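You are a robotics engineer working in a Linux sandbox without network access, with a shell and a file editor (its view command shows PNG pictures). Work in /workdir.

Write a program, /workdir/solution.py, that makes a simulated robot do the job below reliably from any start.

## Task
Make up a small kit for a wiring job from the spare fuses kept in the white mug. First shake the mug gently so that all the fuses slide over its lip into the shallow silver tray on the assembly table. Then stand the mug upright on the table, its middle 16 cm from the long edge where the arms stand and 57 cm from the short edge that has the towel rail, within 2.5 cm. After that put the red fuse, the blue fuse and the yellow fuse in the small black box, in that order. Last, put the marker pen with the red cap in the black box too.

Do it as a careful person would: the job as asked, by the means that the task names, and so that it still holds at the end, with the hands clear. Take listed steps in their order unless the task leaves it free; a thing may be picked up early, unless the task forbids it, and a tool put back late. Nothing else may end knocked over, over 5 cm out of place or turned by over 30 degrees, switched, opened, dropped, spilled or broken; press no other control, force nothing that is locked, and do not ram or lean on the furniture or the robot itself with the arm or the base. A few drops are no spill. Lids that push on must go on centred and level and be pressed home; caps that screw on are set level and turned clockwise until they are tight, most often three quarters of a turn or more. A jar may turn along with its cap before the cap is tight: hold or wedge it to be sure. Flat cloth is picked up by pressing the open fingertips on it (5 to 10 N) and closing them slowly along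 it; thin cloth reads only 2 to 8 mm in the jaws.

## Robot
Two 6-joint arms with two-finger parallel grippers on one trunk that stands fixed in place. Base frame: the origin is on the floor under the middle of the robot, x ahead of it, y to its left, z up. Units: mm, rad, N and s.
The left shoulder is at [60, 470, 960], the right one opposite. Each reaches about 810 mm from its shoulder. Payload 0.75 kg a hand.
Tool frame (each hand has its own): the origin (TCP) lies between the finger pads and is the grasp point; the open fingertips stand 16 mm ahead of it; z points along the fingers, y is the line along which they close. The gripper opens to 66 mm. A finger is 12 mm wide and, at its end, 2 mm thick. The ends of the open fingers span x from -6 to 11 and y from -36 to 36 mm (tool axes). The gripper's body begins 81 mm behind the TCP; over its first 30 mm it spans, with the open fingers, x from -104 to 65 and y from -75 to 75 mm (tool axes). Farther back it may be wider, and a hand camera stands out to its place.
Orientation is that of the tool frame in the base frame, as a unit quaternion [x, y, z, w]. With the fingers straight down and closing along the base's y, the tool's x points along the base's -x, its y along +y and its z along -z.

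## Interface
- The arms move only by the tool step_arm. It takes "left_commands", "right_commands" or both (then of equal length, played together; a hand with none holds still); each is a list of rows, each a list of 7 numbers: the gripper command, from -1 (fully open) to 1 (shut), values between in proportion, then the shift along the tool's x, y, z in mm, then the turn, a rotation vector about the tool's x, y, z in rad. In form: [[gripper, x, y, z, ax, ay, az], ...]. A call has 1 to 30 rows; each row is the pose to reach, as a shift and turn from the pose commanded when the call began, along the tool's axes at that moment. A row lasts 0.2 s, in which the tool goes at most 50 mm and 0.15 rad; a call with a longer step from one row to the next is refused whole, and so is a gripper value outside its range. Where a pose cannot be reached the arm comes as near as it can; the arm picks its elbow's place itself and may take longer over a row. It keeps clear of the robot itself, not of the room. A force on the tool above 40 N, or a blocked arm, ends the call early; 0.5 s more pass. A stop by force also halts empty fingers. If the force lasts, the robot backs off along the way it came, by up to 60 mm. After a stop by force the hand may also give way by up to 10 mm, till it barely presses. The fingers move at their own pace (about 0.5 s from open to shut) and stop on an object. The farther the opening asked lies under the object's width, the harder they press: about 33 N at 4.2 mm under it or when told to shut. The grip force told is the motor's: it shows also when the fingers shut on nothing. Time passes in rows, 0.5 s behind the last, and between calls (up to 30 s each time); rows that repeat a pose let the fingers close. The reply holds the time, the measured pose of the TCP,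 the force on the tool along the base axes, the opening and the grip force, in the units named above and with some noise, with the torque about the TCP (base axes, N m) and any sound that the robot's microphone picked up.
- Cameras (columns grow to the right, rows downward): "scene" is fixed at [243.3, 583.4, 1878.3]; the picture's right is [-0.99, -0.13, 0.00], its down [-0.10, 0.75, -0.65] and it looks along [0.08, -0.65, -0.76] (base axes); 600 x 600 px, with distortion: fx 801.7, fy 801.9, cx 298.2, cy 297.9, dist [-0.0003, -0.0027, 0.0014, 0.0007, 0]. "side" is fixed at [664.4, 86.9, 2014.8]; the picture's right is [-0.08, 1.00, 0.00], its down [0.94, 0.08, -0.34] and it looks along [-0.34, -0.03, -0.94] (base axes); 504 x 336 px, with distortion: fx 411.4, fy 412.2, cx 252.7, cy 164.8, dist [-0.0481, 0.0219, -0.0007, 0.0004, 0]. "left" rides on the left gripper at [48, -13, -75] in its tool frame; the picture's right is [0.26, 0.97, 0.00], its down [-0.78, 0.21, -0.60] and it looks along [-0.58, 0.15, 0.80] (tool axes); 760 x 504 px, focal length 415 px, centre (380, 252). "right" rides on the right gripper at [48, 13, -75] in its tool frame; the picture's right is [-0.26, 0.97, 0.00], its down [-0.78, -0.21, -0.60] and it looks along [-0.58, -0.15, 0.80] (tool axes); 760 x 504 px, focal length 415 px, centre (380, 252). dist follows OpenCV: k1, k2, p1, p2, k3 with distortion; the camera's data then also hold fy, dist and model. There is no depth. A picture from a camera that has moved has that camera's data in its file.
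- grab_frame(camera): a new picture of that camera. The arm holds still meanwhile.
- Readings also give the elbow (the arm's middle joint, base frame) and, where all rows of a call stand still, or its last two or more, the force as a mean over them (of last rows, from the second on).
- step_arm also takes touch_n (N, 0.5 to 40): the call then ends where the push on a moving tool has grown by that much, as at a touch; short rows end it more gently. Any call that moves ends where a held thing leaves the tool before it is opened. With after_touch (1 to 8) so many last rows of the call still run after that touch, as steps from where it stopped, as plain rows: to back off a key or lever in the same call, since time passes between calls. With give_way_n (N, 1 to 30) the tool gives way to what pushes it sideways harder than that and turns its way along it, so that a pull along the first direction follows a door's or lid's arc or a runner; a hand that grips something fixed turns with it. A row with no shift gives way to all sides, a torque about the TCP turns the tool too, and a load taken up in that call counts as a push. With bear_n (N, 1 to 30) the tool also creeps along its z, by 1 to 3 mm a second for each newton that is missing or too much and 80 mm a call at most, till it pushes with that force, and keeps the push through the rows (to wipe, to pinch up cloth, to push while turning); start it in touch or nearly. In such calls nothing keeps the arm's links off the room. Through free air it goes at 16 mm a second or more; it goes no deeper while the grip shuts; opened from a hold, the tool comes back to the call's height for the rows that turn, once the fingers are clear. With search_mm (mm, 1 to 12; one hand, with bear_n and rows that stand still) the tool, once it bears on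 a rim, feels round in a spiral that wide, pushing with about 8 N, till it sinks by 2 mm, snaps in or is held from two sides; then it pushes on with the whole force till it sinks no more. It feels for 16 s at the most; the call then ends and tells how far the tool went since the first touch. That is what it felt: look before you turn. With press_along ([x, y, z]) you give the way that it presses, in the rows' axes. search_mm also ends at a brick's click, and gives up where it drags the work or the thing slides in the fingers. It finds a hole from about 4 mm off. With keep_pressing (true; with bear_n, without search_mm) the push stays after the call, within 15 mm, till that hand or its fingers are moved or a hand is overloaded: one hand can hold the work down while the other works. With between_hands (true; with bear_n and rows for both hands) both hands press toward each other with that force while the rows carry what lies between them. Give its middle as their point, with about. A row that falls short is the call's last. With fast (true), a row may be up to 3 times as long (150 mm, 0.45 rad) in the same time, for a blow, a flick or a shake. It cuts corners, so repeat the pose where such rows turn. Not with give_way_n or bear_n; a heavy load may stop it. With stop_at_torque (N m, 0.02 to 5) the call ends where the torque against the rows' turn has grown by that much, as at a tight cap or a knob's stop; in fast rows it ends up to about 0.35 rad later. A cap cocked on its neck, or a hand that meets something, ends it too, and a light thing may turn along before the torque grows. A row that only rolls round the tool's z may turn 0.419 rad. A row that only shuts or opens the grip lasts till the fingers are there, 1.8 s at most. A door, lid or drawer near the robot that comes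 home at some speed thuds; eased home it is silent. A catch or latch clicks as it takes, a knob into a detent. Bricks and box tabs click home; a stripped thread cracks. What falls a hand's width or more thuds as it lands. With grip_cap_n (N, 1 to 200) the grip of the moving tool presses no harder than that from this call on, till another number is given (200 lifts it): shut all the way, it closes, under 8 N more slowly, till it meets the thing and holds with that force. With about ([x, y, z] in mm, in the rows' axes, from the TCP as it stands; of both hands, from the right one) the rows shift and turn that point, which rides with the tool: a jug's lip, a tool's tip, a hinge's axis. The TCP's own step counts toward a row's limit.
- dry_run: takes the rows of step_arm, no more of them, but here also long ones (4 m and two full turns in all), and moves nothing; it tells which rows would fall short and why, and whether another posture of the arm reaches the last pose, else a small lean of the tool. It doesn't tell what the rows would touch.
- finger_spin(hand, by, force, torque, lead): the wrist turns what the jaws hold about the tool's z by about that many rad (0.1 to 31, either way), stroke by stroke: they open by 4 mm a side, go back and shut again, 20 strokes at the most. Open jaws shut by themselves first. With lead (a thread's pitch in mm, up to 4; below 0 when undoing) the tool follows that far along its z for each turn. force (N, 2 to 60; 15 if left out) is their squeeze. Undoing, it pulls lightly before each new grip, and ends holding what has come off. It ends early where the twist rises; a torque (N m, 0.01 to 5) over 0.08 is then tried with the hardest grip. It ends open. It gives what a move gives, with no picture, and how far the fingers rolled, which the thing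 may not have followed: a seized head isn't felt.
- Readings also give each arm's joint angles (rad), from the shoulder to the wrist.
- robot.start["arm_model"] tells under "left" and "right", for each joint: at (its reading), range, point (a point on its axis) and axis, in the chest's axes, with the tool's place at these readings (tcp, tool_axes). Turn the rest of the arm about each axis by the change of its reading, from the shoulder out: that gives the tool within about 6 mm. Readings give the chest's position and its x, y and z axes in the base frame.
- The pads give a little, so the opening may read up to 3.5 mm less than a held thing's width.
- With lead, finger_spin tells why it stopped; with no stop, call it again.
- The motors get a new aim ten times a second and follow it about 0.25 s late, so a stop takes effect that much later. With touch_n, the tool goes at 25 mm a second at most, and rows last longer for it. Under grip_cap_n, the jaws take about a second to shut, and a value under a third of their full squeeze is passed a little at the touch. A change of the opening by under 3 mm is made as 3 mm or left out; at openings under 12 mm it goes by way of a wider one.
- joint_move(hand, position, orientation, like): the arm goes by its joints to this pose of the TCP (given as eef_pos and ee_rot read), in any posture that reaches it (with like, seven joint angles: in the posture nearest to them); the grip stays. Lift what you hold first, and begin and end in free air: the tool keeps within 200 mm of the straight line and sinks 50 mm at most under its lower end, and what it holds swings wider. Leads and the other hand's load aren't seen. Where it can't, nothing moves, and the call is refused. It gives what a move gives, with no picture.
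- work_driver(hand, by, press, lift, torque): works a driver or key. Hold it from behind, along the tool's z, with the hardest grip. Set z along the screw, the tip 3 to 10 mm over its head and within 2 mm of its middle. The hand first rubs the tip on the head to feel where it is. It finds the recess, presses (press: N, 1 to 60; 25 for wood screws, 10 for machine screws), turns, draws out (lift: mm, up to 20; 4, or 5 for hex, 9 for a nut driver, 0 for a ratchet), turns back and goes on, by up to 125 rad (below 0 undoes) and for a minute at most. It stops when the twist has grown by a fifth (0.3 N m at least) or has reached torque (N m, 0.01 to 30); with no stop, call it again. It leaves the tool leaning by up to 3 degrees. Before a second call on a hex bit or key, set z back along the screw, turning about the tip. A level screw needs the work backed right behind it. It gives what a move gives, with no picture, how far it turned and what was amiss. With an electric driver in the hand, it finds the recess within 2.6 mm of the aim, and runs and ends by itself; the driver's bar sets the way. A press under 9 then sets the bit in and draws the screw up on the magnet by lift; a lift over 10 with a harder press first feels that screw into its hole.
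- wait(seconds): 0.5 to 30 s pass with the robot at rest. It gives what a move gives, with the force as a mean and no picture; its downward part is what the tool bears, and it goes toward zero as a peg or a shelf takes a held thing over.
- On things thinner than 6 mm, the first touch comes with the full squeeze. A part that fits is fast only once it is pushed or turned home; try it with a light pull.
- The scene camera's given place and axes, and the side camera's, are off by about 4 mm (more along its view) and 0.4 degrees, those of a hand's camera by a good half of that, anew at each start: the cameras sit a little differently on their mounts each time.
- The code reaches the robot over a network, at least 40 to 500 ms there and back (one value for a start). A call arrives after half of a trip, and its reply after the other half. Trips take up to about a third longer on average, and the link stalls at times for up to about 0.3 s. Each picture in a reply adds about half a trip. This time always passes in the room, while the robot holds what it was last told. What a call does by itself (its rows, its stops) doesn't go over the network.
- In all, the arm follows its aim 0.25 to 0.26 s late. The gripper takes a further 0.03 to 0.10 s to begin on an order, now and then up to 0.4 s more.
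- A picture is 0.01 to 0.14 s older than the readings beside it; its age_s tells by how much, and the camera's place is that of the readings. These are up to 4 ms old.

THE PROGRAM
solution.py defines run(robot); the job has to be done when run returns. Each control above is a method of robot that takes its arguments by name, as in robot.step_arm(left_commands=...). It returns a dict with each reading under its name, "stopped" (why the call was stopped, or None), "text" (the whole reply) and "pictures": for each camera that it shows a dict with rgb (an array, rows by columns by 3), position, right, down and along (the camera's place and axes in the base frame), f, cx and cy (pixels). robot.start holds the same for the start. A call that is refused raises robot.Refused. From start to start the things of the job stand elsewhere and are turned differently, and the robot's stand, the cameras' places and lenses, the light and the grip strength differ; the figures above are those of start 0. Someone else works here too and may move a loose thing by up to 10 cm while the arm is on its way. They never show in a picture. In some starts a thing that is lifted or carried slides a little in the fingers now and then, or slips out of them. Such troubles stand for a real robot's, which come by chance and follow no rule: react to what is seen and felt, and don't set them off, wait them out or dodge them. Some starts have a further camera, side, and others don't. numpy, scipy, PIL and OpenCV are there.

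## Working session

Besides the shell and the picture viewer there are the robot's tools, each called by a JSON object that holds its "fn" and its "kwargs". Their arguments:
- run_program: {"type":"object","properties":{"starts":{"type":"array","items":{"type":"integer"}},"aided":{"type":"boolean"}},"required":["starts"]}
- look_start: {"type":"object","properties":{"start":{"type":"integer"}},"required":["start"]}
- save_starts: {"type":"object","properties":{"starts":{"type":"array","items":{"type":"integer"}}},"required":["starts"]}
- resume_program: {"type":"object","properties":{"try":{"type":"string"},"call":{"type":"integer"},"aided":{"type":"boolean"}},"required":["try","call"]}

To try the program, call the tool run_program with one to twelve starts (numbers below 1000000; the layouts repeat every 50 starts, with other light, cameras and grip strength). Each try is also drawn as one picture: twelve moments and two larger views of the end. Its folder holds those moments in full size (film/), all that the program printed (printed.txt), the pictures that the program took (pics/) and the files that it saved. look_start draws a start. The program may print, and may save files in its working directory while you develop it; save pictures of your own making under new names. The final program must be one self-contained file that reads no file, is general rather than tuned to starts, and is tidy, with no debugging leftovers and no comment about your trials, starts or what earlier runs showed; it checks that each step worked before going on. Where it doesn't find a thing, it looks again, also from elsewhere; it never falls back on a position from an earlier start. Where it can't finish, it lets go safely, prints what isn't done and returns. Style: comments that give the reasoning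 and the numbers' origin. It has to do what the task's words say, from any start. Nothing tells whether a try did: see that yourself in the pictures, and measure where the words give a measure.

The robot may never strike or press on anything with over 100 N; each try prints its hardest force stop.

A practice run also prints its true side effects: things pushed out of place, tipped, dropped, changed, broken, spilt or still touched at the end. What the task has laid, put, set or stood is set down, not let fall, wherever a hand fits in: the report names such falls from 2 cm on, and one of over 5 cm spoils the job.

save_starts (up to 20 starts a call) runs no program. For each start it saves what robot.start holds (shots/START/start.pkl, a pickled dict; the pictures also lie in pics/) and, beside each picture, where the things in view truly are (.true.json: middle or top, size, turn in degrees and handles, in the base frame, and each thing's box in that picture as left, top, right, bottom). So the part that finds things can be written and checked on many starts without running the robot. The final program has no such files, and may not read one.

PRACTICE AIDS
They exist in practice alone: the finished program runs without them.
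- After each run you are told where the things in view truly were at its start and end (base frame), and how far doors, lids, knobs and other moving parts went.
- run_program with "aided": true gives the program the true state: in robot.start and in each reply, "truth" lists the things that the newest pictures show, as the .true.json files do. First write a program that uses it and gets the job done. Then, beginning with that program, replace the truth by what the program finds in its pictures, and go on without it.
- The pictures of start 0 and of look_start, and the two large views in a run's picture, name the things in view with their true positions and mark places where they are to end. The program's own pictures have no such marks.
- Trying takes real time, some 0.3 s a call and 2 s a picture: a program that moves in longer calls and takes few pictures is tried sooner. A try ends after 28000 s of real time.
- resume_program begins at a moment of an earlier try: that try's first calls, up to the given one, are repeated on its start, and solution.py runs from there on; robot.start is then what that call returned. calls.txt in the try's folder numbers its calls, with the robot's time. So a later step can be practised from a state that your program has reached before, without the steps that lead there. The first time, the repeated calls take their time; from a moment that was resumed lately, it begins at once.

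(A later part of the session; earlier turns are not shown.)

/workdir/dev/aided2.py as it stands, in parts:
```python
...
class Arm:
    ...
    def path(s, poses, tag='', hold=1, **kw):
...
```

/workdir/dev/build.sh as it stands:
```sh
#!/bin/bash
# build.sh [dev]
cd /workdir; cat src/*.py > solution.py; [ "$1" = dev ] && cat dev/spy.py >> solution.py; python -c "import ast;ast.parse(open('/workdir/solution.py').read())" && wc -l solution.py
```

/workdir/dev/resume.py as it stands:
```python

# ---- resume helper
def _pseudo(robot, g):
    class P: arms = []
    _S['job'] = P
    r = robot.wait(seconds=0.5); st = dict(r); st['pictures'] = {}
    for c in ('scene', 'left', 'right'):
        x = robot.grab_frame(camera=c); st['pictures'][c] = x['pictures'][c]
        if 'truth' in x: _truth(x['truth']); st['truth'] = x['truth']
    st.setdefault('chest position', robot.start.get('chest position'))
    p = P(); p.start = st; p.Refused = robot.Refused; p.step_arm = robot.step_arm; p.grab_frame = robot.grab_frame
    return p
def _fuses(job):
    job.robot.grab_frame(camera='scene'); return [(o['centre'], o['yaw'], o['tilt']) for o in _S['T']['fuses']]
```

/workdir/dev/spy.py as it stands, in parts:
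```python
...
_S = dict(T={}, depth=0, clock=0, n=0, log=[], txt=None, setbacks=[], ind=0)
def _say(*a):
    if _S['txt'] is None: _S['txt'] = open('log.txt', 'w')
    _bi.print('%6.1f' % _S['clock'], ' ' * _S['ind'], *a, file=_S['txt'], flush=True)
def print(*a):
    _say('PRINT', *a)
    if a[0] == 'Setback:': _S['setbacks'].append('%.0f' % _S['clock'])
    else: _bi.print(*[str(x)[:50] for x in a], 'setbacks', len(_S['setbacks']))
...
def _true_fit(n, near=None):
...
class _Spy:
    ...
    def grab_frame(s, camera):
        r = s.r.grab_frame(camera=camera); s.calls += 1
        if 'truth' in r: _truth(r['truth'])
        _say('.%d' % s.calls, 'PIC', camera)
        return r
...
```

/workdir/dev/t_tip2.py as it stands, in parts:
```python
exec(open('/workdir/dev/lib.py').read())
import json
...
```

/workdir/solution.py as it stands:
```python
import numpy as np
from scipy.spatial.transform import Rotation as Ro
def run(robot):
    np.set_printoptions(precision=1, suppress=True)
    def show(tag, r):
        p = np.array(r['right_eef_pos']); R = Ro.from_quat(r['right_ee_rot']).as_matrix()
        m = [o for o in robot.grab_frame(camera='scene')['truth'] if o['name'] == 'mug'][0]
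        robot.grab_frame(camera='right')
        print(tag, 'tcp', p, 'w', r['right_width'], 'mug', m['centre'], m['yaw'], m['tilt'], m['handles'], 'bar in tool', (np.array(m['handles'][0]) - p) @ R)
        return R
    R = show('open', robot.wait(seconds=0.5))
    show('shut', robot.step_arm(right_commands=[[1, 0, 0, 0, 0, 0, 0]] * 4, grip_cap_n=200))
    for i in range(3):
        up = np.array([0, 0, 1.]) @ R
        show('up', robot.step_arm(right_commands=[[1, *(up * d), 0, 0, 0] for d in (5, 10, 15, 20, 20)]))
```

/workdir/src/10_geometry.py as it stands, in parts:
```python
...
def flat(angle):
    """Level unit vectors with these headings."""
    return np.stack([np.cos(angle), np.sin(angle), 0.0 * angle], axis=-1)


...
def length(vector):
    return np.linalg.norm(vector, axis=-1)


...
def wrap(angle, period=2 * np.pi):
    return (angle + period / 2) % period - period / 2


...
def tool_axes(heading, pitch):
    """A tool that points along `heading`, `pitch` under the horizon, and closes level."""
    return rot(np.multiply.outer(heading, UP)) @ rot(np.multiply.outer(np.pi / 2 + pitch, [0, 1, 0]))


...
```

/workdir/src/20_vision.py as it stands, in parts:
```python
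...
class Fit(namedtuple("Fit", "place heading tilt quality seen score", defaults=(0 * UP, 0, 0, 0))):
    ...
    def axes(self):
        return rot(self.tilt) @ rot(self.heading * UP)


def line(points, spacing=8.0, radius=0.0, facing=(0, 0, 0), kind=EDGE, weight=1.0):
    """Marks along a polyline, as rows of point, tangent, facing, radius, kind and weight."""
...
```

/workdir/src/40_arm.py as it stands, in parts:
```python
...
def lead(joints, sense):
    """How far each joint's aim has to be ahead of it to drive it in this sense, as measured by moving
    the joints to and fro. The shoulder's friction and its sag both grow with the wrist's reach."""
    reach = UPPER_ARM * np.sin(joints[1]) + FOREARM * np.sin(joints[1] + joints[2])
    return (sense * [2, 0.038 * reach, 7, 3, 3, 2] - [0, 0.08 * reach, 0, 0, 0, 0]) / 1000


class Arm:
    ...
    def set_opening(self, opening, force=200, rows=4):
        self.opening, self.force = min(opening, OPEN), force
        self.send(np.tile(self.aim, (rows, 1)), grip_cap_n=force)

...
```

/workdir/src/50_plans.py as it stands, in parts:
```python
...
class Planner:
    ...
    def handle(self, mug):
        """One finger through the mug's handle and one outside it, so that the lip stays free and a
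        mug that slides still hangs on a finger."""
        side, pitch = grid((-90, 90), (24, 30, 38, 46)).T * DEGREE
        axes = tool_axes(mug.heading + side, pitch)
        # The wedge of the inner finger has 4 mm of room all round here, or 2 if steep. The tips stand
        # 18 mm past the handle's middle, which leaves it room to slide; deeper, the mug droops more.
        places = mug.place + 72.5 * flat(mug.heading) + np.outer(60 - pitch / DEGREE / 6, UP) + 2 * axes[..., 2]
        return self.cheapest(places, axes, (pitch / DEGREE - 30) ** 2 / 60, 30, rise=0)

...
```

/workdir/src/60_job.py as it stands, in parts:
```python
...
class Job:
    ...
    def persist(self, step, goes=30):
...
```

```bash
cd /workdir; cat > dev/r_probe.py <<'EOF'

def run(robot):
    p = _pseudo(robot, None); arm = Arm(p, "right"); err = np.array([4.7, -2, 11.4])
    def mug():
        m = [o for o in robot.grab_frame(camera='scene')['truth'] if o['name'] == 'mug'][0]
        return np.array(m['handles'][0]) + err, m['yaw'], np.array(m['centre']) - 19 * flat(np.radians(m['yaw']))
    arm.aim = arm.at + lead(arm.at, np.zeros(6))
    arm.opening = 30
    for opening, dy, dx, pitch in TRIALS:
        bar, yaw, axis = mug(); axes = tool_axes(np.radians(yaw - 90), pitch * DEGREE)
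        arm.set_opening(opening)
        for z in (36, 30, *np.arange(24, -14, -4)):
            arm.line(bar - axes @ [dx, dy, z], axes, 4)
            if z > 22: continue
            b, y, a = mug()
            if length(b - bar) > 1.5: break
        _bi.print(opening, dy, dx, pitch, 'bar in tool', (b - arm.place) @ arm.axes, 'moved', b - bar, 'dyaw', round(wrap(y - yaw, 360)))
        arm.line(bar - axes @ [dx, dy, 40], axes, 6)
TRIALS = [(30, 0, 0, 30), (30, 0, 7, 30), (30, 0, -7, 30), (20, 0, 0, 30), (20, 0, 7, 30), (40, 0, 0, 30), (40, -10, 0, 30), (30, 0, 14, 30)]
EOF
dev/build.sh dev; cat dev/resume.py dev/r_probe.py >> solution.py
```

```text
1709 solution.py
```

{"fn": "resume_program", "kwargs": {"try": "051_start2068", "call": 20, "aided": true}}

```text
start 2068: the program ran to its end; ended at 131 s after 86 calls; force stops 0; side effects: none; picture: runs/055_start2068/film.png
truly, at the start (base frame, mm): mug middle [462.0, 80.0, 967.0], turned 180.0 degrees; parts tray middle [489.0, -84.0, 935.0], turned 104.0 degrees; assembly table top [732.0, -273.0, 920.0], turned -90.0 degrees; fuse middle [482.0, 68.0, 931.0], turned -90.0 degrees; parts tray middle [452.0, -406.0, 947.0], turned 51.0 degrees; fuse middle [482.0, 92.0, 936.0], turned -90.0 degrees; fuse middle [482.0, 95.0, 943.0], turned -98.0 degrees; marker pen middle [365.0, -55.0, 929.0], turned -76.0 degrees; radiator cap middle [620.0, 385.0, 935.0], turned -10.0 degrees; cap tester pump handle middle [706.0, 470.0, 1063.0], turned to -0.0 degrees (shut 0.0, open 35.0); fuel injector middle [625.0, -220.0, 995.0], turned -90.0 degrees
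truly, at the end (base frame, mm): mug middle [460.0, 96.0, 967.0], turned 153.0 degrees; parts tray middle [489.0, -84.0, 935.0], turned 104.0 degrees; assembly table top [732.0, -273.0, 920.0], turned -90.0 degrees; fuse middle [472.0, 76.0, 931.0], turned -117.0 degrees; parts tray middle [452.0, -406.0, 947.0], turned 51.0 degrees; fuse middle [483.0, 98.0, 936.0], turned -117.0 degrees; fuse middle [485.0, 100.0, 943.0], turned -125.0 degrees; marker pen middle [365.0, -55.0, 929.0], turned -76.0 degrees; spanner middle [625.0, -30.0, 923.0], turned -86.0 degrees; test port plug middle [750.0, 25.0, 973.0], turned -90.0 degrees; fitted oil filter middle [750.0, -60.0, 1028.0], turned -90.0 degrees; fuel injector middle [625.0, -220.0, 995.0], turned -90.0 degrees; radiator cap middle [620.0, 385.0, 935.0], turned -10.0 degrees; tappet middle [715.0, -150.0, 947.0], turned -90.0 degrees; ring filer crank middle [812.0, 143.0, 995.0], turned to 0.0 degrees (shut 0.0, open 360.0); cap tester pump handle middle [706.0, 470.0, 1063.0], turned to -0.0 degrees (shut 0.0, open 35.0)
truly, parts that move: cap tester pump handle turns from 0 (shut) to 35 (open) degrees: -0 at the start, -0 to -0 on the way, -0 at the end; cap tester bleed button slides from 0 (shut) to 6 (open) mm: -0 at the start, -0 to -0 on the way, -0 at the end; ring filer crank turns from 0 (shut) to 360 (open) degrees: 0 at the start, 0 to 0 on the way, 0 at the end
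30 0 0 30 bar in tool [-0.3  0.9 13.9] moved [0. 2. 0.] dyaw -1
30 0 7 30 bar in tool [ 4.8  2.  25. ] moved [-1.  6.  0.] dyaw -4
30 0 -7 30 bar in tool [-7.7 -0.6  3.9] moved [1. 4. 0.] dyaw -2
20 0 0 30 bar in tool [-0.6  0.7 17.4] moved [0. 2. 0.] dyaw 0
20 0 7 30 bar in tool [ 2.   0.4 28. ] moved [0. 9. 0.] dyaw -7
40 0 0 30 bar in tool [-1.8 -0.8 17.7] moved [1. 2. 0.] dyaw -1
40 -10 0 30 bar in tool [-0.6 -9.3 21. ] moved [0. 2. 0.] dyaw -1
30 0 14 30 bar in tool [ 4.   2.2 31.8] moved [ 3. 15.  0.] dyaw -11
```

```bash
cd /workdir; sed -i 's/^TRIALS = .*/TRIALS = [(30, 0, -4, 30), (30, 0, -8, 30), (30, 0, -12, 30), (30, 0, -16, 30), (30, 0, -20, 30), (22, 0, -8, 30), (22, 0, -12, 30), (22, 0, -16, 30), (38, 0, -8, 30), (38, 0, -12, 30), (38, 0, -16, 30), (30, 0, -25, 30)]/; s/np.arange(24, -14, -4)/np.arange(24, -22, -4)/' dev/r_probe.py; dev/build.sh dev; cat dev/resume.py dev/r_probe.py >> solution.py
```

```text
1709 solution.py
```

{"fn": "resume_program", "kwargs": {"try": "051_start2068", "call": 20, "aided": true}}

```text
start 2068: the program ran to its end; ended at 225 s after 206 calls; force stops 0; side effects: none; picture: runs/056_start2068/film.png
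truly, at the start (base frame, mm): mug middle [462.0, 80.0, 967.0], turned 180.0 degrees; parts tray middle [489.0, -84.0, 935.0], turned 104.0 degrees; assembly table top [732.0, -273.0, 920.0], turned -90.0 degrees; fuse middle [482.0, 68.0, 931.0], turned -90.0 degrees; parts tray middle [452.0, -406.0, 947.0], turned 51.0 degrees; fuse middle [482.0, 92.0, 936.0], turned -90.0 degrees; fuse middle [482.0, 95.0, 943.0], turned -98.0 degrees; marker pen middle [365.0, -55.0, 929.0], turned -76.0 degrees; radiator cap middle [620.0, 385.0, 935.0], turned -10.0 degrees; cap tester pump handle middle [706.0, 470.0, 1063.0], turned to -0.0 degrees (shut 0.0, open 35.0); fuel injector middle [625.0, -220.0, 995.0], turned -90.0 degrees
truly, at the end (base frame, mm): mug middle [450.0, 94.0, 967.0], turned 174.0 degrees; parts tray middle [489.0, -84.0, 935.0], turned 104.0 degrees; assembly table top [732.0, -273.0, 920.0], turned -90.0 degrees; fuse middle [468.0, 79.0, 931.0], turned -96.0 degrees; parts tray middle [452.0, -406.0, 947.0], turned 51.0 degrees; fuse middle [471.0, 104.0, 936.0], turned -96.0 degrees; fuse middle [472.0, 107.0, 943.0], turned -105.0 degrees; marker pen middle [365.0, -55.0, 929.0], turned -76.0 degrees; spanner middle [625.0, -30.0, 923.0], turned -86.0 degrees; fuel injector middle [625.0, -220.0, 995.0], turned -90.0 degrees; test port plug middle [750.0, 25.0, 973.0], turned -90.0 degrees; fitted oil filter middle [750.0, -60.0, 1028.0], turned -90.0 degrees; tappet middle [715.0, -150.0, 947.0], turned -90.0 degrees; radiator cap middle [620.0, 385.0, 935.0], turned -10.0 degrees; tappet middle [711.0, -195.0, 947.0], turned -90.0 degrees; cap tester pump handle middle [706.0, 470.0, 1063.0], turned to -0.0 degrees (shut 0.0, open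 35.0)
truly, parts that move: cap tester pump handle turns from 0 (shut) to 35 (open) degrees: -0 at the start, -0 to -0 on the way, -0 at the end; ring filer crank turns from 0 (shut) to 360 (open) degrees: 0 at the start, 0 to 0 on the way, 0 at the end
30 0 -4 30 bar in tool [-6.5  1.3  7.4] moved [0. 4. 0.] dyaw -2
30 0 -8 30 bar in tool [-11.3  -0.6   0.6] moved [0. 7. 1.] dyaw -4
30 0 -12 30 bar in tool [-12.9   0.7  -0.1] moved [0. 3. 1.] dyaw -2
30 0 -16 30 bar in tool [-15.6   5.5   5. ] moved [-4.  1. -2.] dyaw 0
30 0 -20 30 bar in tool [-22.2   1.7   9.6] moved [-2.  5.  0.] dyaw -4
22 0 -8 30 bar in tool [-7.6  1.2  7.7] moved [-1.  3.  0.] dyaw -3
22 0 -12 30 bar in tool [-14.3   2.1  11.3] moved [-1.  2.  0.] dyaw -1
22 0 -16 30 bar in tool [-17.2   1.9  10.9] moved [-1.  2.  0.] dyaw -2
38 0 -8 30 bar in tool [-9.  -1.1  6. ] moved [2. 3. 0.] dyaw -2
38 0 -12 30 bar in tool [-12.8  -0.5   2.9] moved [0. 3. 0.] dyaw -1
38 0 -16 30 bar in tool [-17.9   0.1   3.2] moved [0. 3. 1.] dyaw -2
30 0 -25 30 bar in tool [-26.3   0.6  10.4] moved [0. 6. 0.] dyaw -5
```

```bash
cd /workdir; cp -r src src_bak13; python - <<'EOF'
import sys; sys.path.insert(0,'/workdir/dev'); from ed import *
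sub(P,'''        # The wedge of the inner finger has 4 mm of room all round here, or 2 if steep. The tips stand
        # 18 mm past the handle's middle, which leaves it room to slide; deeper, the mug droops more.
        places = mug.place + 72.5 * flat(mug.heading) + np.outer(60 - pitch / DEGREE / 6, UP) + 2 * axes[..., 2]
''','''        # By touch, the wedge of the inner finger gets deepest at this height, a little under the
        # loop's middle: until its tip stands about 12 mm past the handle's middle.
        places = mug.place + 70.5 * flat(mug.heading) + np.outer(48.5 - pitch / DEGREE / 6, UP) - 2 * axes[..., 2]
''')
EOF
cat > dev/r_pour.py <<'EOF'

_press = Arm.press
def _press2(s, place, axes, back=UP):
    if back is UP: return _press(s, place, axes, back)
    def mug(): return [o for o in s.robot.r.grab_frame(camera='scene')['truth'] if o['name'] == 'mug'][0]
    a = mug(); r = _press(s, place, axes, back); b = mug()
    _say('GRIP', s.side, 'pitch %.0f' % np.degrees(np.arcsin(-axes[2, 2])), 'short %.1f' % r, 'pushed', np.subtract(b['handles'][0], a['handles'][0]) @ axes, 'dyaw', wrap(b['yaw'] - a['yaw'], 360))
    return r
Arm.press = _press2
def _run(robot):
    job = Job(robot)
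    ok = job.persist(job.get_bearings) and job.persist(job.pour, 8)
    m, c = _true_fit('mug'), _true_fit('corner')
    _say('END', ok, (m[0].place - c[0].place - [160, -570, 0])[:2], 'yaw %.0f' % np.degrees(m[0].heading), m[1])
    _S['T'].pop('box')
EOF
dev/build.sh dev; cat dev/r_pour.py >> solution.py
```

```text
1709 solution.py
```

{"fn": "run_program", "kwargs": {"starts": [2068,1039,1042,1025,216,44,1023,1028], "aided": true}}

```text
start 2068: the program ran to its end; ended at 116 s after 65 calls; force stops 0; side effects: none; picture: runs/057_start2068/film.png
truly, at the start (base frame, mm): mug middle [462.0, 80.0, 967.0], turned 180.0 degrees; parts tray middle [489.0, -84.0, 935.0], turned 104.0 degrees; assembly table top [732.0, -273.0, 920.0], turned -90.0 degrees; fuse middle [482.0, 68.0, 931.0], turned -90.0 degrees; parts tray middle [452.0, -406.0, 947.0], turned 51.0 degrees; fuse middle [482.0, 92.0, 936.0], turned -90.0 degrees; fuse middle [482.0, 95.0, 943.0], turned -98.0 degrees; marker pen middle [365.0, -55.0, 929.0], turned -76.0 degrees; radiator cap middle [620.0, 385.0, 935.0], turned -10.0 degrees; cap tester pump handle middle [706.0, 470.0, 1063.0], turned to -0.0 degrees (shut 0.0, open 35.0); fuel injector middle [625.0, -220.0, 995.0], turned -90.0 degrees
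truly, at the end (base frame, mm): mug middle [458.0, 84.0, 967.0], turned -178.0 degrees; parts tray middle [489.0, -84.0, 935.0], turned 104.0 degrees; assembly table top [732.0, -273.0, 920.0], turned -90.0 degrees; fuse middle [516.0, -83.0, 936.0], turned -96.0 degrees; parts tray middle [452.0, -406.0, 947.0], turned 51.0 degrees; fuse middle [484.0, -25.0, 928.0], turned -67.0 degrees; fuse middle [515.0, -75.0, 928.0], turned -80.0 degrees; marker pen middle [365.0, -55.0, 929.0], turned -76.0 degrees; fuel injector middle [625.0, -220.0, 995.0], turned -90.0 degrees; spanner middle [625.0, -30.0, 923.0], turned -86.0 degrees; tappet middle [715.0, -150.0, 947.0], turned -90.0 degrees; tappet middle [711.0, -195.0, 947.0], turned -90.0 degrees; tappet middle [707.0, -240.0, 947.0], turned -90.0 degrees; fitted oil filter middle [750.0, -60.0, 1028.0], turned -90.0 degrees; piston middle [720.0, -330.0, 972.0], turned -70.0 degrees; test port plug middle [750.0, 25.0, 973.0], turned -90.0 degrees
truly, parts that move: cap tester pump handle turns from 0 (shut) to 35 (open) degrees: -0 at the start, -0 to -0 on the way, -0 at the end; cap tester bleed button slides from 0 (shut) to 6 (open) mm: -0 at the start, -0 to -0 on the way, -0 at the end; ring filer crank turns from 0 (shut) to 360 (open) degrees: 0 at the start, 0 to 0 on the way, 0 at the end
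RESULT mug axis [-3.   4.7] cpu 28   setbacks 0

start 1039: the program ran to its end; ended at 128 s after 62 calls; force stops 0; side effects: none; picture: runs/057_start1039/film.png
truly, at the start (base frame, mm): mug middle [412.0, 80.0, 967.0], turned -180.0 degrees; parts tray middle [430.0, -90.0, 935.0], turned -90.0 degrees; assembly table top [682.0, -272.0, 920.0], turned -90.0 degrees; fuse middle [432.0, 68.0, 931.0], turned -90.0 degrees; parts tray middle [386.0, -358.0, 947.0], turned 134.0 degrees; fuse middle [432.0, 93.0, 936.0], turned -90.0 degrees; fuse middle [432.0, 95.0, 943.0], turned -98.0 degrees; marker pen middle [335.0, -83.0, 929.0], turned 79.0 degrees; radiator cap middle [570.0, 385.0, 935.0], turned -10.0 degrees; sponge middle [585.0, -450.0, 936.0]; cap tester pump handle middle [656.0, 470.0, 1063.0], turned to -0.0 degrees (shut 0.0, open 35.0); cap tester bleed button middle [634.0, 514.0, 941.0], slid to -0.0 (shut 0.0, open 6.0); fuel injector middle [575.0, -220.0, 995.0], turned -90.0 degrees; piston middle [670.0, -330.0, 972.0], turned -70.0 degrees
truly, at the end (base frame, mm): mug middle [413.0, 72.0, 967.0], turned -179.0 degrees; parts tray middle [430.0, -90.0, 935.0], turned -90.0 degrees; assembly table top [682.0, -272.0, 920.0], turned -90.0 degrees; fuse middle [406.0, -73.0, 928.0], turned -28.0 degrees; parts tray middle [386.0, -358.0, 947.0], turned 134.0 degrees; fuse middle [431.0, -96.0, 936.0], turned -118.0 degrees; fuse middle [433.0, -102.0, 928.0], turned -67.0 degrees; marker pen middle [335.0, -83.0, 929.0], turned 79.0 degrees; fuel injector middle [575.0, -220.0, 995.0], turned -90.0 degrees; spanner middle [575.0, -30.0, 923.0], turned -86.0 degrees; tappet middle [665.0, -150.0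, 947.0], turned -90.0 degrees; tappet middle [661.0, -195.0, 947.0], turned -90.0 degrees; tappet middle [657.0, -240.0, 947.0], turned -90.0 degrees; fitted oil filter middle [700.0, -60.0, 1028.0], turned -90.0 degrees; radiator cap middle [570.0, 385.0, 935.0], turned -10.0 degrees; piston middle [670.0, -330.0, 972.0], turned -70.0 degrees
truly, parts that move: cap tester pump handle turns from 0 (shut) to 35 (open) degrees: -0 at the start, -0 to -0 on the way, -0 at the end; cap tester bleed button slides from 0 (shut) to 6 (open) mm: -0 at the start, -0 to -0 on the way, -0 at the end; ring filer crank turns from 0 (shut) to 360 (open) degrees: 0 at the start, 0 to 0 on the way, 0 at the end
RESULT mug axis [ 2.  -8.7] cpu 28   setbacks 0

start 1042: the program ran to its end; ended at 117 s after 66 calls; force stops 0; side effects: none; picture: runs/057_start1042/film.png
truly, at the start (base frame, mm): mug middle [462.0, 80.0, 967.0], turned -180.0 degrees; parts tray middle [489.0, -76.0, 935.0], turned -166.0 degrees; assembly table top [732.0, -272.0, 920.0], turned -90.0 degrees; fuse middle [482.0, 68.0, 931.0], turned -90.0 degrees; parts tray middle [458.0, -358.0, 947.0], turned -127.0 degrees; fuse middle [482.0, 93.0, 936.0], turned -90.0 degrees; fuse middle [482.0, 95.0, 943.0], turned -98.0 degrees; marker pen middle [346.0, -151.0, 929.0], turned -70.0 degrees; radiator cap middle [620.0, 385.0, 935.0], turned -10.0 degrees; cap tester pump handle middle [706.0, 470.0, 1063.0], turned to -0.0 degrees (shut 0.0, open 35.0); fuel injector middle [625.0, -220.0, 995.0], turned -90.0 degrees
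truly, at the end (base frame, mm): mug middle [461.0, 88.0, 967.0], turned -176.0 degrees; parts tray middle [489.0, -76.0, 935.0], turned -166.0 degrees; assembly table top [732.0, -272.0, 920.0], turned -90.0 degrees; fuse middle [506.0, -94.0, 928.0], turned -122.0 degrees; parts tray middle [458.0, -358.0, 947.0], turned -127.0 degrees; fuse middle [448.0, -90.0, 938.0], turned -128.0 degrees; fuse middle [479.0, -54.0, 928.0], turned -140.0 degrees; marker pen middle [346.0, -151.0, 929.0], turned -70.0 degrees; fuel injector middle [625.0, -220.0, 995.0], turned -90.0 degrees; spanner middle [625.0, -30.0, 923.0], turned -86.0 degrees; tappet middle [715.0, -150.0, 947.0], turned -90.0 degrees; tappet middle [711.0, -195.0, 947.0], turned -90.0 degrees; tappet middle [707.0, -240.0, 947.0], turned -90.0 degrees; fitted oil filter middle [750.0, -60.0, 1028.0], turned -90.0 degrees; piston middle [720.0, -330.0, 972.0], turned -70.0 degrees; test port plug middle [750.0, 25.0, 973.0], turned -90.0 degrees
truly, parts that move: cap tester pump handle turns from 0 (shut) to 35 (open) degrees: -0 at the start, -0 to -0 on the way, -0 at the end; cap tester bleed button slides from 0 (shut) to 6 (open) mm: -0 at the start, -0 to -0 on the way, -0 at the end; ring filer crank turns from 0 (shut) to 360 (open) degrees: 0 at the start, 0 to 0 on the way, 0 at the end
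RESULT mug axis [-0.   8.3] cpu 28   setbacks 0

start 1025: the program ran to its end; ended at 119 s after 58 calls; force stops 0; side effects: none; picture: runs/057_start1025/film.png
truly, at the start (base frame, mm): mug middle [462.0, 80.0, 967.0], turned -180.0 degrees; parts tray middle [496.0, -81.0, 935.0], turned -170.0 degrees; assembly table top [732.0, -272.0, 920.0], turned -90.0 degrees; fuse middle [482.0, 68.0, 931.0], turned -90.0 degrees; parts tray middle [489.0, -282.0, 947.0], turned -30.0 degrees; fuse middle [482.0, 95.0, 943.0], turned -98.0 degrees; marker pen middle [345.0, -116.0, 929.0], turned -68.0 degrees; radiator cap middle [620.0, 385.0, 935.0], turned -10.0 degrees; sponge middle [635.0, -450.0, 936.0]; cap tester bleed button middle [684.0, 514.0, 941.0], slid to -0.0 (shut 0.0, open 6.0); fuel injector middle [625.0, -220.0, 995.0], turned -90.0 degrees
truly, at the end (base frame, mm): mug middle [460.0, 96.0, 967.0], turned 162.0 degrees; parts tray middle [496.0, -81.0, 935.0], turned -170.0 degrees; assembly table top [732.0, -272.0, 920.0], turned -90.0 degrees; fuse middle [468.0, -98.0, 938.0], turned 32.0 degrees; parts tray middle [489.0, -282.0, 947.0], turned -30.0 degrees; fuse middle [517.0, -42.0, 938.0], turned -9.0 degrees; fuse middle [495.0, -107.0, 928.0], turned -115.0 degrees; marker pen middle [345.0, -116.0, 929.0], turned -68.0 degrees; fuel injector middle [625.0, -220.0, 995.0], turned -90.0 degrees; spanner middle [625.0, -30.0, 923.0], turned -86.0 degrees; tappet middle [715.0, -150.0, 947.0], turned -90.0 degrees; tappet middle [711.0, -195.0, 947.0], turned -90.0 degrees; tappet middle [707.0, -240.0, 947.0], turned -90.0 degrees; fitted oil filter middle [750.0, -60.0, 1028.0], turned -90.0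 degrees; piston middle [720.0, -330.0, 972.0], turned -70.0 degrees; test port plug middle [750.0, 25.0, 973.0], turned -90.0 degrees
truly, parts that move: cap tester bleed button slides from 0 (shut) to 6 (open) mm: -0 at the start, -0 to -0 on the way, -0 at the end; cap tester pump handle turns from 0 (shut) to 35 (open) degrees: -0 at the start, -0 to -0 on the way, -0 at the end; ring filer crank turns from 0 (shut) to 360 (open) degrees: 0 at the start, 0 to 0 on the way, 0 at the end
RESULT mug axis [-1.9  9.1] cpu 28   setbacks 0

start 216: the program ran to its end; ended at 137 s after 63 calls; force stops 0; side effects: none; picture: runs/057_start216/film.png
truly, at the start (base frame, mm): mug middle [362.0, 180.0, 967.0], turned -180.0 degrees; parts tray middle [380.0, 10.0, 935.0], turned -90.0 degrees; assembly table top [632.0, -173.0, 920.0], turned -90.0 degrees; fuse middle [382.0, 168.0, 931.0], turned -90.0 degrees; parts tray middle [316.0, -262.0, 947.0], turned 69.0 degrees; fuse middle [382.0, 193.0, 936.0], turned -90.0 degrees; fuse middle [382.0, 195.0, 943.0], turned -98.0 degrees; marker pen middle [283.0, 14.0, 929.0], turned 104.0 degrees; sponge middle [535.0, -350.0, 936.0]; spanner middle [525.0, 70.0, 923.0], turned -86.0 degrees; test port plug middle [650.0, 125.0, 973.0], turned -90.0 degrees; fitted oil filter middle [650.0, 40.0, 1028.0], turned -90.0 degrees; radiator cap middle [520.0, 485.0, 935.0], turned -10.0 degrees; piston middle [620.0, -230.0, 972.0], turned -70.0 degrees
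truly, at the end (base frame, mm): mug middle [370.0, 165.0, 967.0], turned -178.0 degrees; parts tray middle [380.0, 10.0, 935.0], turned -90.0 degrees; assembly table top [632.0, -173.0, 920.0], turned -90.0 degrees; fuse middle [374.0, -46.0, 938.0], turned 80.0 degrees; parts tray middle [316.0, -262.0, 947.0], turned 69.0 degrees; fuse middle [398.0, 38.0, 928.0], turned 79.0 degrees; fuse middle [407.0, -47.0, 928.0], turned 78.0 degrees; marker pen middle [283.0, 14.0, 929.0], turned 104.0 degrees; fuel injector middle [525.0, -120.0, 995.0], turned -90.0 degrees; spanner middle [525.0, 70.0, 923.0], turned -86.0 degrees; radiator cap middle [520.0, 485.0, 935.0], turned -10.0 degrees; tappet middle [615.0, -50.0, 947.0], turned -90.0 degrees; tappet middle [611.0, -95.0, 947.0], turned -90.0 degrees; tappet middle [607.0, -140.0, 947.0], turned -90.0 degrees; fitted oil filter middle [650.0, 40.0, 1028.0], turned -90.0 degrees; piston middle [620.0, -230.0, 972.0], turned -70.0 degrees
truly, parts that move: cap tester pump handle turns from 0 (shut) to 35 (open) degrees: -0 at the start, -0 to -0 on the way, -0 at the end; cap tester bleed button slides from 0 (shut) to 6 (open) mm: -0 at the start, -0 to -0 on the way, -0 at the end; cap tester clamp turns from -80 (shut) to 0 (open) degrees: -80 at the start, -80 to -80 on the way, -80 at the end; ring filer crank turns from 0 (shut) to 360 (open) degrees: 0 at the start, 0 to 0 on the way, 0 at the end
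RESULT mug axis [  9.  -14.3] cpu 27   setbacks 0

start 44: the program ran to its end; ended at 137 s after 61 calls; force stops 0; side effects: none; picture: runs/057_start44/film.png
truly, at the start (base frame, mm): mug middle [362.0, 180.0, 967.0], turned -180.0 degrees; parts tray middle [381.0, -13.0, 935.0], turned 87.0 degrees; assembly table top [632.0, -173.0, 920.0], turned -90.0 degrees; fuse middle [382.0, 168.0, 931.0], turned -90.0 degrees; parts tray middle [354.0, -308.0, 947.0], turned -80.0 degrees; fuse middle [382.0, 193.0, 936.0], turned -90.0 degrees; fuse middle [382.0, 195.0, 943.0], turned -98.0 degrees; marker pen middle [256.0, -40.0, 929.0], turned -55.0 degrees; sponge middle [535.0, -350.0, 936.0]; spanner middle [525.0, 70.0, 923.0], turned -86.0 degrees; fitted oil filter middle [650.0, 40.0, 1028.0], turned -90.0 degrees; test port plug middle [650.0, 125.0, 973.0], turned -90.0 degrees; fuel injector middle [525.0, -120.0, 995.0], turned -90.0 degrees; piston middle [620.0, -230.0, 972.0], turned -70.0 degrees
truly, at the end (base frame, mm): mug middle [362.0, 164.0, 967.0], turned 179.0 degrees; parts tray middle [381.0, -13.0, 935.0], turned 87.0 degrees; assembly table top [632.0, -173.0, 920.0], turned -90.0 degrees; fuse middle [392.0, -1.0, 933.0], turned -47.0 degrees; parts tray middle [354.0, -308.0, 947.0], turned -80.0 degrees; fuse middle [373.0, -21.0, 933.0], turned -71.0 degrees; fuse middle [349.0, -27.0, 928.0], turned -76.0 degrees; marker pen middle [256.0, -40.0, 929.0], turned -55.0 degrees; fuel injector middle [525.0, -120.0, 995.0], turned -90.0 degrees; spanner middle [525.0, 70.0, 923.0], turned -86.0 degrees; radiator cap middle [520.0, 485.0, 935.0], turned -10.0 degrees; tappet middle [611.0, -95.0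, 947.0], turned -90.0 degrees; tappet middle [607.0, -140.0, 947.0], turned -90.0 degrees; tappet middle [615.0, -50.0, 947.0], turned -90.0 degrees; cap tester pump handle middle [606.0, 570.0, 1063.0], turned to -0.0 degrees (shut 0.0, open 35.0); fitted oil filter middle [650.0, 40.0, 1028.0], turned -90.0 degrees
truly, parts that move: cap tester pump handle turns from 0 (shut) to 35 (open) degrees: -0 at the start, -0 to -0 on the way, -0 at the end; cap tester bleed button slides from 0 (shut) to 6 (open) mm: -0 at the start, -0 to -0 on the way, -0 at the end; ring filer crank turns from 0 (shut) to 360 (open) degrees: 0 at the start, 0 to 0 on the way, 0 at the end
RESULT mug axis [  1.  -16.3] cpu 27   setbacks 0

start 1023: the program ran to its end; ended at 117 s after 62 calls; force stops 0; side effects: none; picture: runs/057_start1023/film.png
truly, at the start (base frame, mm): mug middle [462.0, 130.0, 967.0], turned -180.0 degrees; parts tray middle [486.0, -21.0, 935.0], turned -131.0 degrees; assembly table top [732.0, -223.0, 920.0], turned -90.0 degrees; fuse middle [482.0, 118.0, 931.0], turned -90.0 degrees; parts tray middle [394.0, -325.0, 947.0], turned -74.0 degrees; fuse middle [482.0, 143.0, 936.0], turned -90.0 degrees; fuse middle [482.0, 145.0, 943.0], turned -98.0 degrees; marker pen middle [351.0, -25.0, 929.0], turned 76.0 degrees; radiator cap middle [620.0, 435.0, 935.0], turned -10.0 degrees; sponge middle [635.0, -400.0, 936.0]
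truly, at the end (base frame, mm): mug middle [463.0, 129.0, 967.0], turned -171.0 degrees; parts tray middle [486.0, -21.0, 935.0], turned -131.0 degrees; assembly table top [732.0, -223.0, 920.0], turned -90.0 degrees; fuse middle [464.0, 8.0, 932.0], turned -42.0 degrees; parts tray middle [394.0, -325.0, 947.0], turned -74.0 degrees; fuse middle [495.0, -40.0, 928.0], turned -71.0 degrees; fuse middle [465.0, -24.0, 933.0], turned -66.0 degrees; marker pen middle [351.0, -25.0, 929.0], turned 76.0 degrees; fuel injector middle [625.0, -170.0, 995.0], turned -90.0 degrees; spanner middle [625.0, 20.0, 923.0], turned -86.0 degrees; tappet middle [715.0, -100.0, 947.0], turned -90.0 degrees; tappet middle [711.0, -145.0, 947.0], turned -90.0 degrees; tappet middle [707.0, -190.0, 947.0], turned -90.0 degrees; fitted oil filter middle [750.0, -10.0, 1028.0], turned -90.0 degrees; piston middle [720.0, -280.0, 972.0], turned -70.0 degrees; test port plug middle [750.0, 75.0, 973.0], turned -90.0 degrees
truly, parts that move: cap tester bleed button slides from 0 (shut) to 6 (open) mm: -0 at the start, -0 to -0 on the way, -0 at the end; cap tester pump handle turns from 0 (shut) to 35 (open) degrees: -0 at the start, -0 to -0 on the way, -0 at the end; ring filer crank turns from 0 (shut) to 360 (open) degrees: 0 at the start, 0 to 0 on the way, 0 at the end
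RESULT mug axis [1.8 2. ] cpu 27   setbacks 0

start 1028: the program ran to its end; ended at 124 s after 68 calls; force stops 0; side effects: none; picture: runs/057_start1028/film.png
truly, at the start (base frame, mm): mug middle [462.0, 130.0, 967.0], turned -180.0 degrees; parts tray middle [507.0, -15.0, 935.0], turned -72.0 degrees; assembly table top [732.0, -223.0, 920.0], turned -90.0 degrees; fuse middle [482.0, 118.0, 931.0], turned -90.0 degrees; parts tray middle [485.0, -349.0, 947.0], turned 79.0 degrees; fuse middle [482.0, 143.0, 936.0], turned -90.0 degrees; fuse middle [482.0, 145.0, 943.0], turned -98.0 degrees; marker pen middle [358.0, -117.0, 929.0], turned 65.0 degrees; radiator cap middle [620.0, 435.0, 935.0], turned -10.0 degrees; sponge middle [635.0, -400.0, 936.0]; cap tester pump handle middle [706.0, 520.0, 1063.0], turned to -0.0 degrees (shut 0.0, open 35.0)
truly, at the end (base frame, mm): mug middle [470.0, 116.0, 967.0], turned -171.0 degrees; parts tray middle [507.0, -15.0, 935.0], turned -72.0 degrees; assembly table top [732.0, -223.0, 920.0], turned -90.0 degrees; fuse middle [472.0, -21.0, 939.0], turned -137.0 degrees; parts tray middle [485.0, -349.0, 947.0], turned 79.0 degrees; fuse middle [543.0, -44.0, 928.0], turned -113.0 degrees; fuse middle [492.0, 27.0, 928.0], turned -16.0 degrees; marker pen middle [358.0, -117.0, 929.0], turned 65.0 degrees; spanner middle [625.0, 20.0, 923.0], turned -86.0 degrees; fuel injector middle [625.0, -170.0, 995.0], turned -90.0 degrees; tappet middle [715.0, -100.0, 947.0], turned -90.0 degrees; fitted oil filter middle [750.0, -10.0, 1028.0], turned -90.0 degrees; tappet middle [711.0, -145.0, 947.0], turned -90.0 degrees; tappet middle [707.0, -190.0, 947.0], turned -90.0 degrees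; test port plug middle [750.0, 75.0, 973.0], turned -90.0 degrees; radiator cap middle [620.0, 435.0, 935.0], turned -10.0 degrees
truly, parts that move: cap tester pump handle turns from 0 (shut) to 35 (open) degrees: -0 at the start, -0 to -0 on the way, -0 at the end; cap tester bleed button slides from 0 (shut) to 6 (open) mm: -0 at the start, -0 to -0 on the way, -0 at the end; ring filer crank turns from 0 (shut) to 360 (open) degrees: 0 at the start, 0 to 0 on the way, 0 at the end
RESULT mug axis [  8.8 -11. ] cpu 28   setbacks 0
```

```bash
cd /workdir; cat > dev/pg.sh <<'EOF'
#!/bin/bash
for r in /workdir/runs/$1_start*; do echo "$(basename $r) $(grep -E 'GRIP|END|PRINT Setback' $r/log.txt | sed -E 's/^ *[0-9.]+ +//; s/ +/ /g' | cut -c1-90 | tr '\n' '|') w $(grep -A3 -m1 GRIP $r/log.txt | grep -o ' w [0-9.]*' | tail -1 | cut -c4-) tilt $(grep -m1 'LOAD mug' $r/log.txt | grep -o "'tilt': [0-9]*" | cut -c9-) pour $(grep tray_stays $r/log.txt | sed -E 's/.*true mug \[[^]]*\] ([0-9]+).*/\1/' | tr '\n' ' ')"; done
EOF
chmod +x dev/pg.sh; dev/pg.sh 057
```

```text
057_start1023 GRIP left pitch 30 short 1.4 pushed [-3. -0.6 5.2] dyaw 4.0|END True [1.8 2. ] yaw -171 0| w 9.9 tilt 29 pour 105 121 128 136 144 
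057_start1025 GRIP right pitch 30 short 1.0 pushed [-2.5 -1.1 4.3] dyaw -2.0|END True [-1.9 9.1] yaw 162 0| w 9.6 tilt 29 pour 94 108 117 125 132 
057_start1028 GRIP left pitch 30 short 1.6 pushed [-4. 1.7 7. ] dyaw 4.0|END True [ 8.8 -11. ] yaw -171 0| w 10.1 tilt 19 pour 84 100 107 115 123 
057_start1039 GRIP left pitch 30 short 0.1 pushed [-2. 1.1 3.4] dyaw 2.0|END True [ 2. -8.7] yaw -179 0| w 9.7 tilt 27 pour 89 103 111 119 127 
057_start1042 GRIP right pitch 30 short 0.5 pushed [-2. -0.9 3.5] dyaw -2.0|END True [-0. 8.3] yaw -176 0| w 9.8 tilt 22 pour 82 97 105 113 121 
057_start2068 GRIP right pitch 30 short 0.9 pushed [0. 0. 0.] dyaw 0.0|END True [-3. 4.7] yaw -178 0| w 9.9 tilt 25 pour 87 102 110 118 126 
057_start216 GRIP left pitch 30 short 0.6 pushed [-3. 3. 5.2] dyaw 2.0|END True [ 9. -14.3] yaw -178 0| w 9.6 tilt 26 pour 81 95 103 111 119 
057_start44 GRIP left pitch 30 short 0.2 pushed [-2. 0.8 3.5] dyaw 2.0|END True [ 1. -16.3] yaw 179 0| w 9.4 tilt 27 pour 86 101 109 118 126 
```

```bash
cd /workdir; for f in $(grep -l "held thing left" runs/0[2-5]*_start*/log.txt); do awk -v f=$f '/take_mug|set_mug_down|swing_mug|put right|put left| take right| take left/ {ctx=$0} /LOAD mug/ {load=$0} /PRINT Setback.*held thing left/ {print f, "|", ctx}' $f; done | sed -E 's/ +/ /g; s/runs\///; s/\/log.txt//' | cut -c1-130; echo; ls runs/0[2-5]*_start*/log.txt | wc -l
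```

```text
028_start42 | 309.9 take right yellow fuse Plan(2.8 at [462.4 -51.6 939.5] h -253 p 50 open 45)
031_start117 | 279.0 put right box
033_start143 | 50.9 swing_mug left [487.4 -64.5 0.7 0. 1.5] 12
034_start240 | 269.1 put right box
044_start1009 | 77.4 swing_mug left [419.4 190.1 0.1 0. 0. ] 12
047_start1036 | 132.5 take right red fuse Plan(9.3 at [355.6 -9.1 944.7] h -171 p 80 open 45)

186
```

```bash
cd /workdir; ls; md5sum solution.py final_v2.py; wc -l src/*; diff -r src src_bak13
```

```text
dev
final_v1.py
final_v2.py
pics
runs
shots
solution.py
src
src_bak1
src_bak10
src_bak11
src_bak12
src_bak13
src_bak2
src_bak3
src_bak4
src_bak5
src_bak6
src_bak7
src_bak8
src_bak9
start0
v
db2058dab2ff0cc87a0ddbc216dd89b2  solution.py
f4fb7fc3e2c5805539f410df27f5eb37  final_v2.py
   19 src/00_head.py
  103 src/10_geometry.py
  339 src/20_vision.py
   87 src/30_model.py
  212 src/40_arm.py
  185 src/50_plans.py
  630 src/60_job.py
 1575 total
diff -r src/50_plans.py src_bak13/50_plans.py
147,149c147,149
<         # By touch, the wedge of the inner finger gets deepest at this height, a little under the
<         # loop's middle: until its tip stands about 12 mm past the handle's middle.
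<         places = mug.place + 70.5 * flat(mug.heading) + np.outer(48.5 - pitch / DEGREE / 6, UP) - 2 * axes[..., 2]
---
>         # The wedge of the inner finger has 4 mm of room all round here, or 2 if steep. The tips stand
>         # 18 mm past the handle's middle, which leaves it room to slide; deeper, the mug droops more.
>         places = mug.place + 72.5 * flat(mug.heading) + np.outer(60 - pitch / DEGREE / 6, UP) + 2 * axes[..., 2]
```

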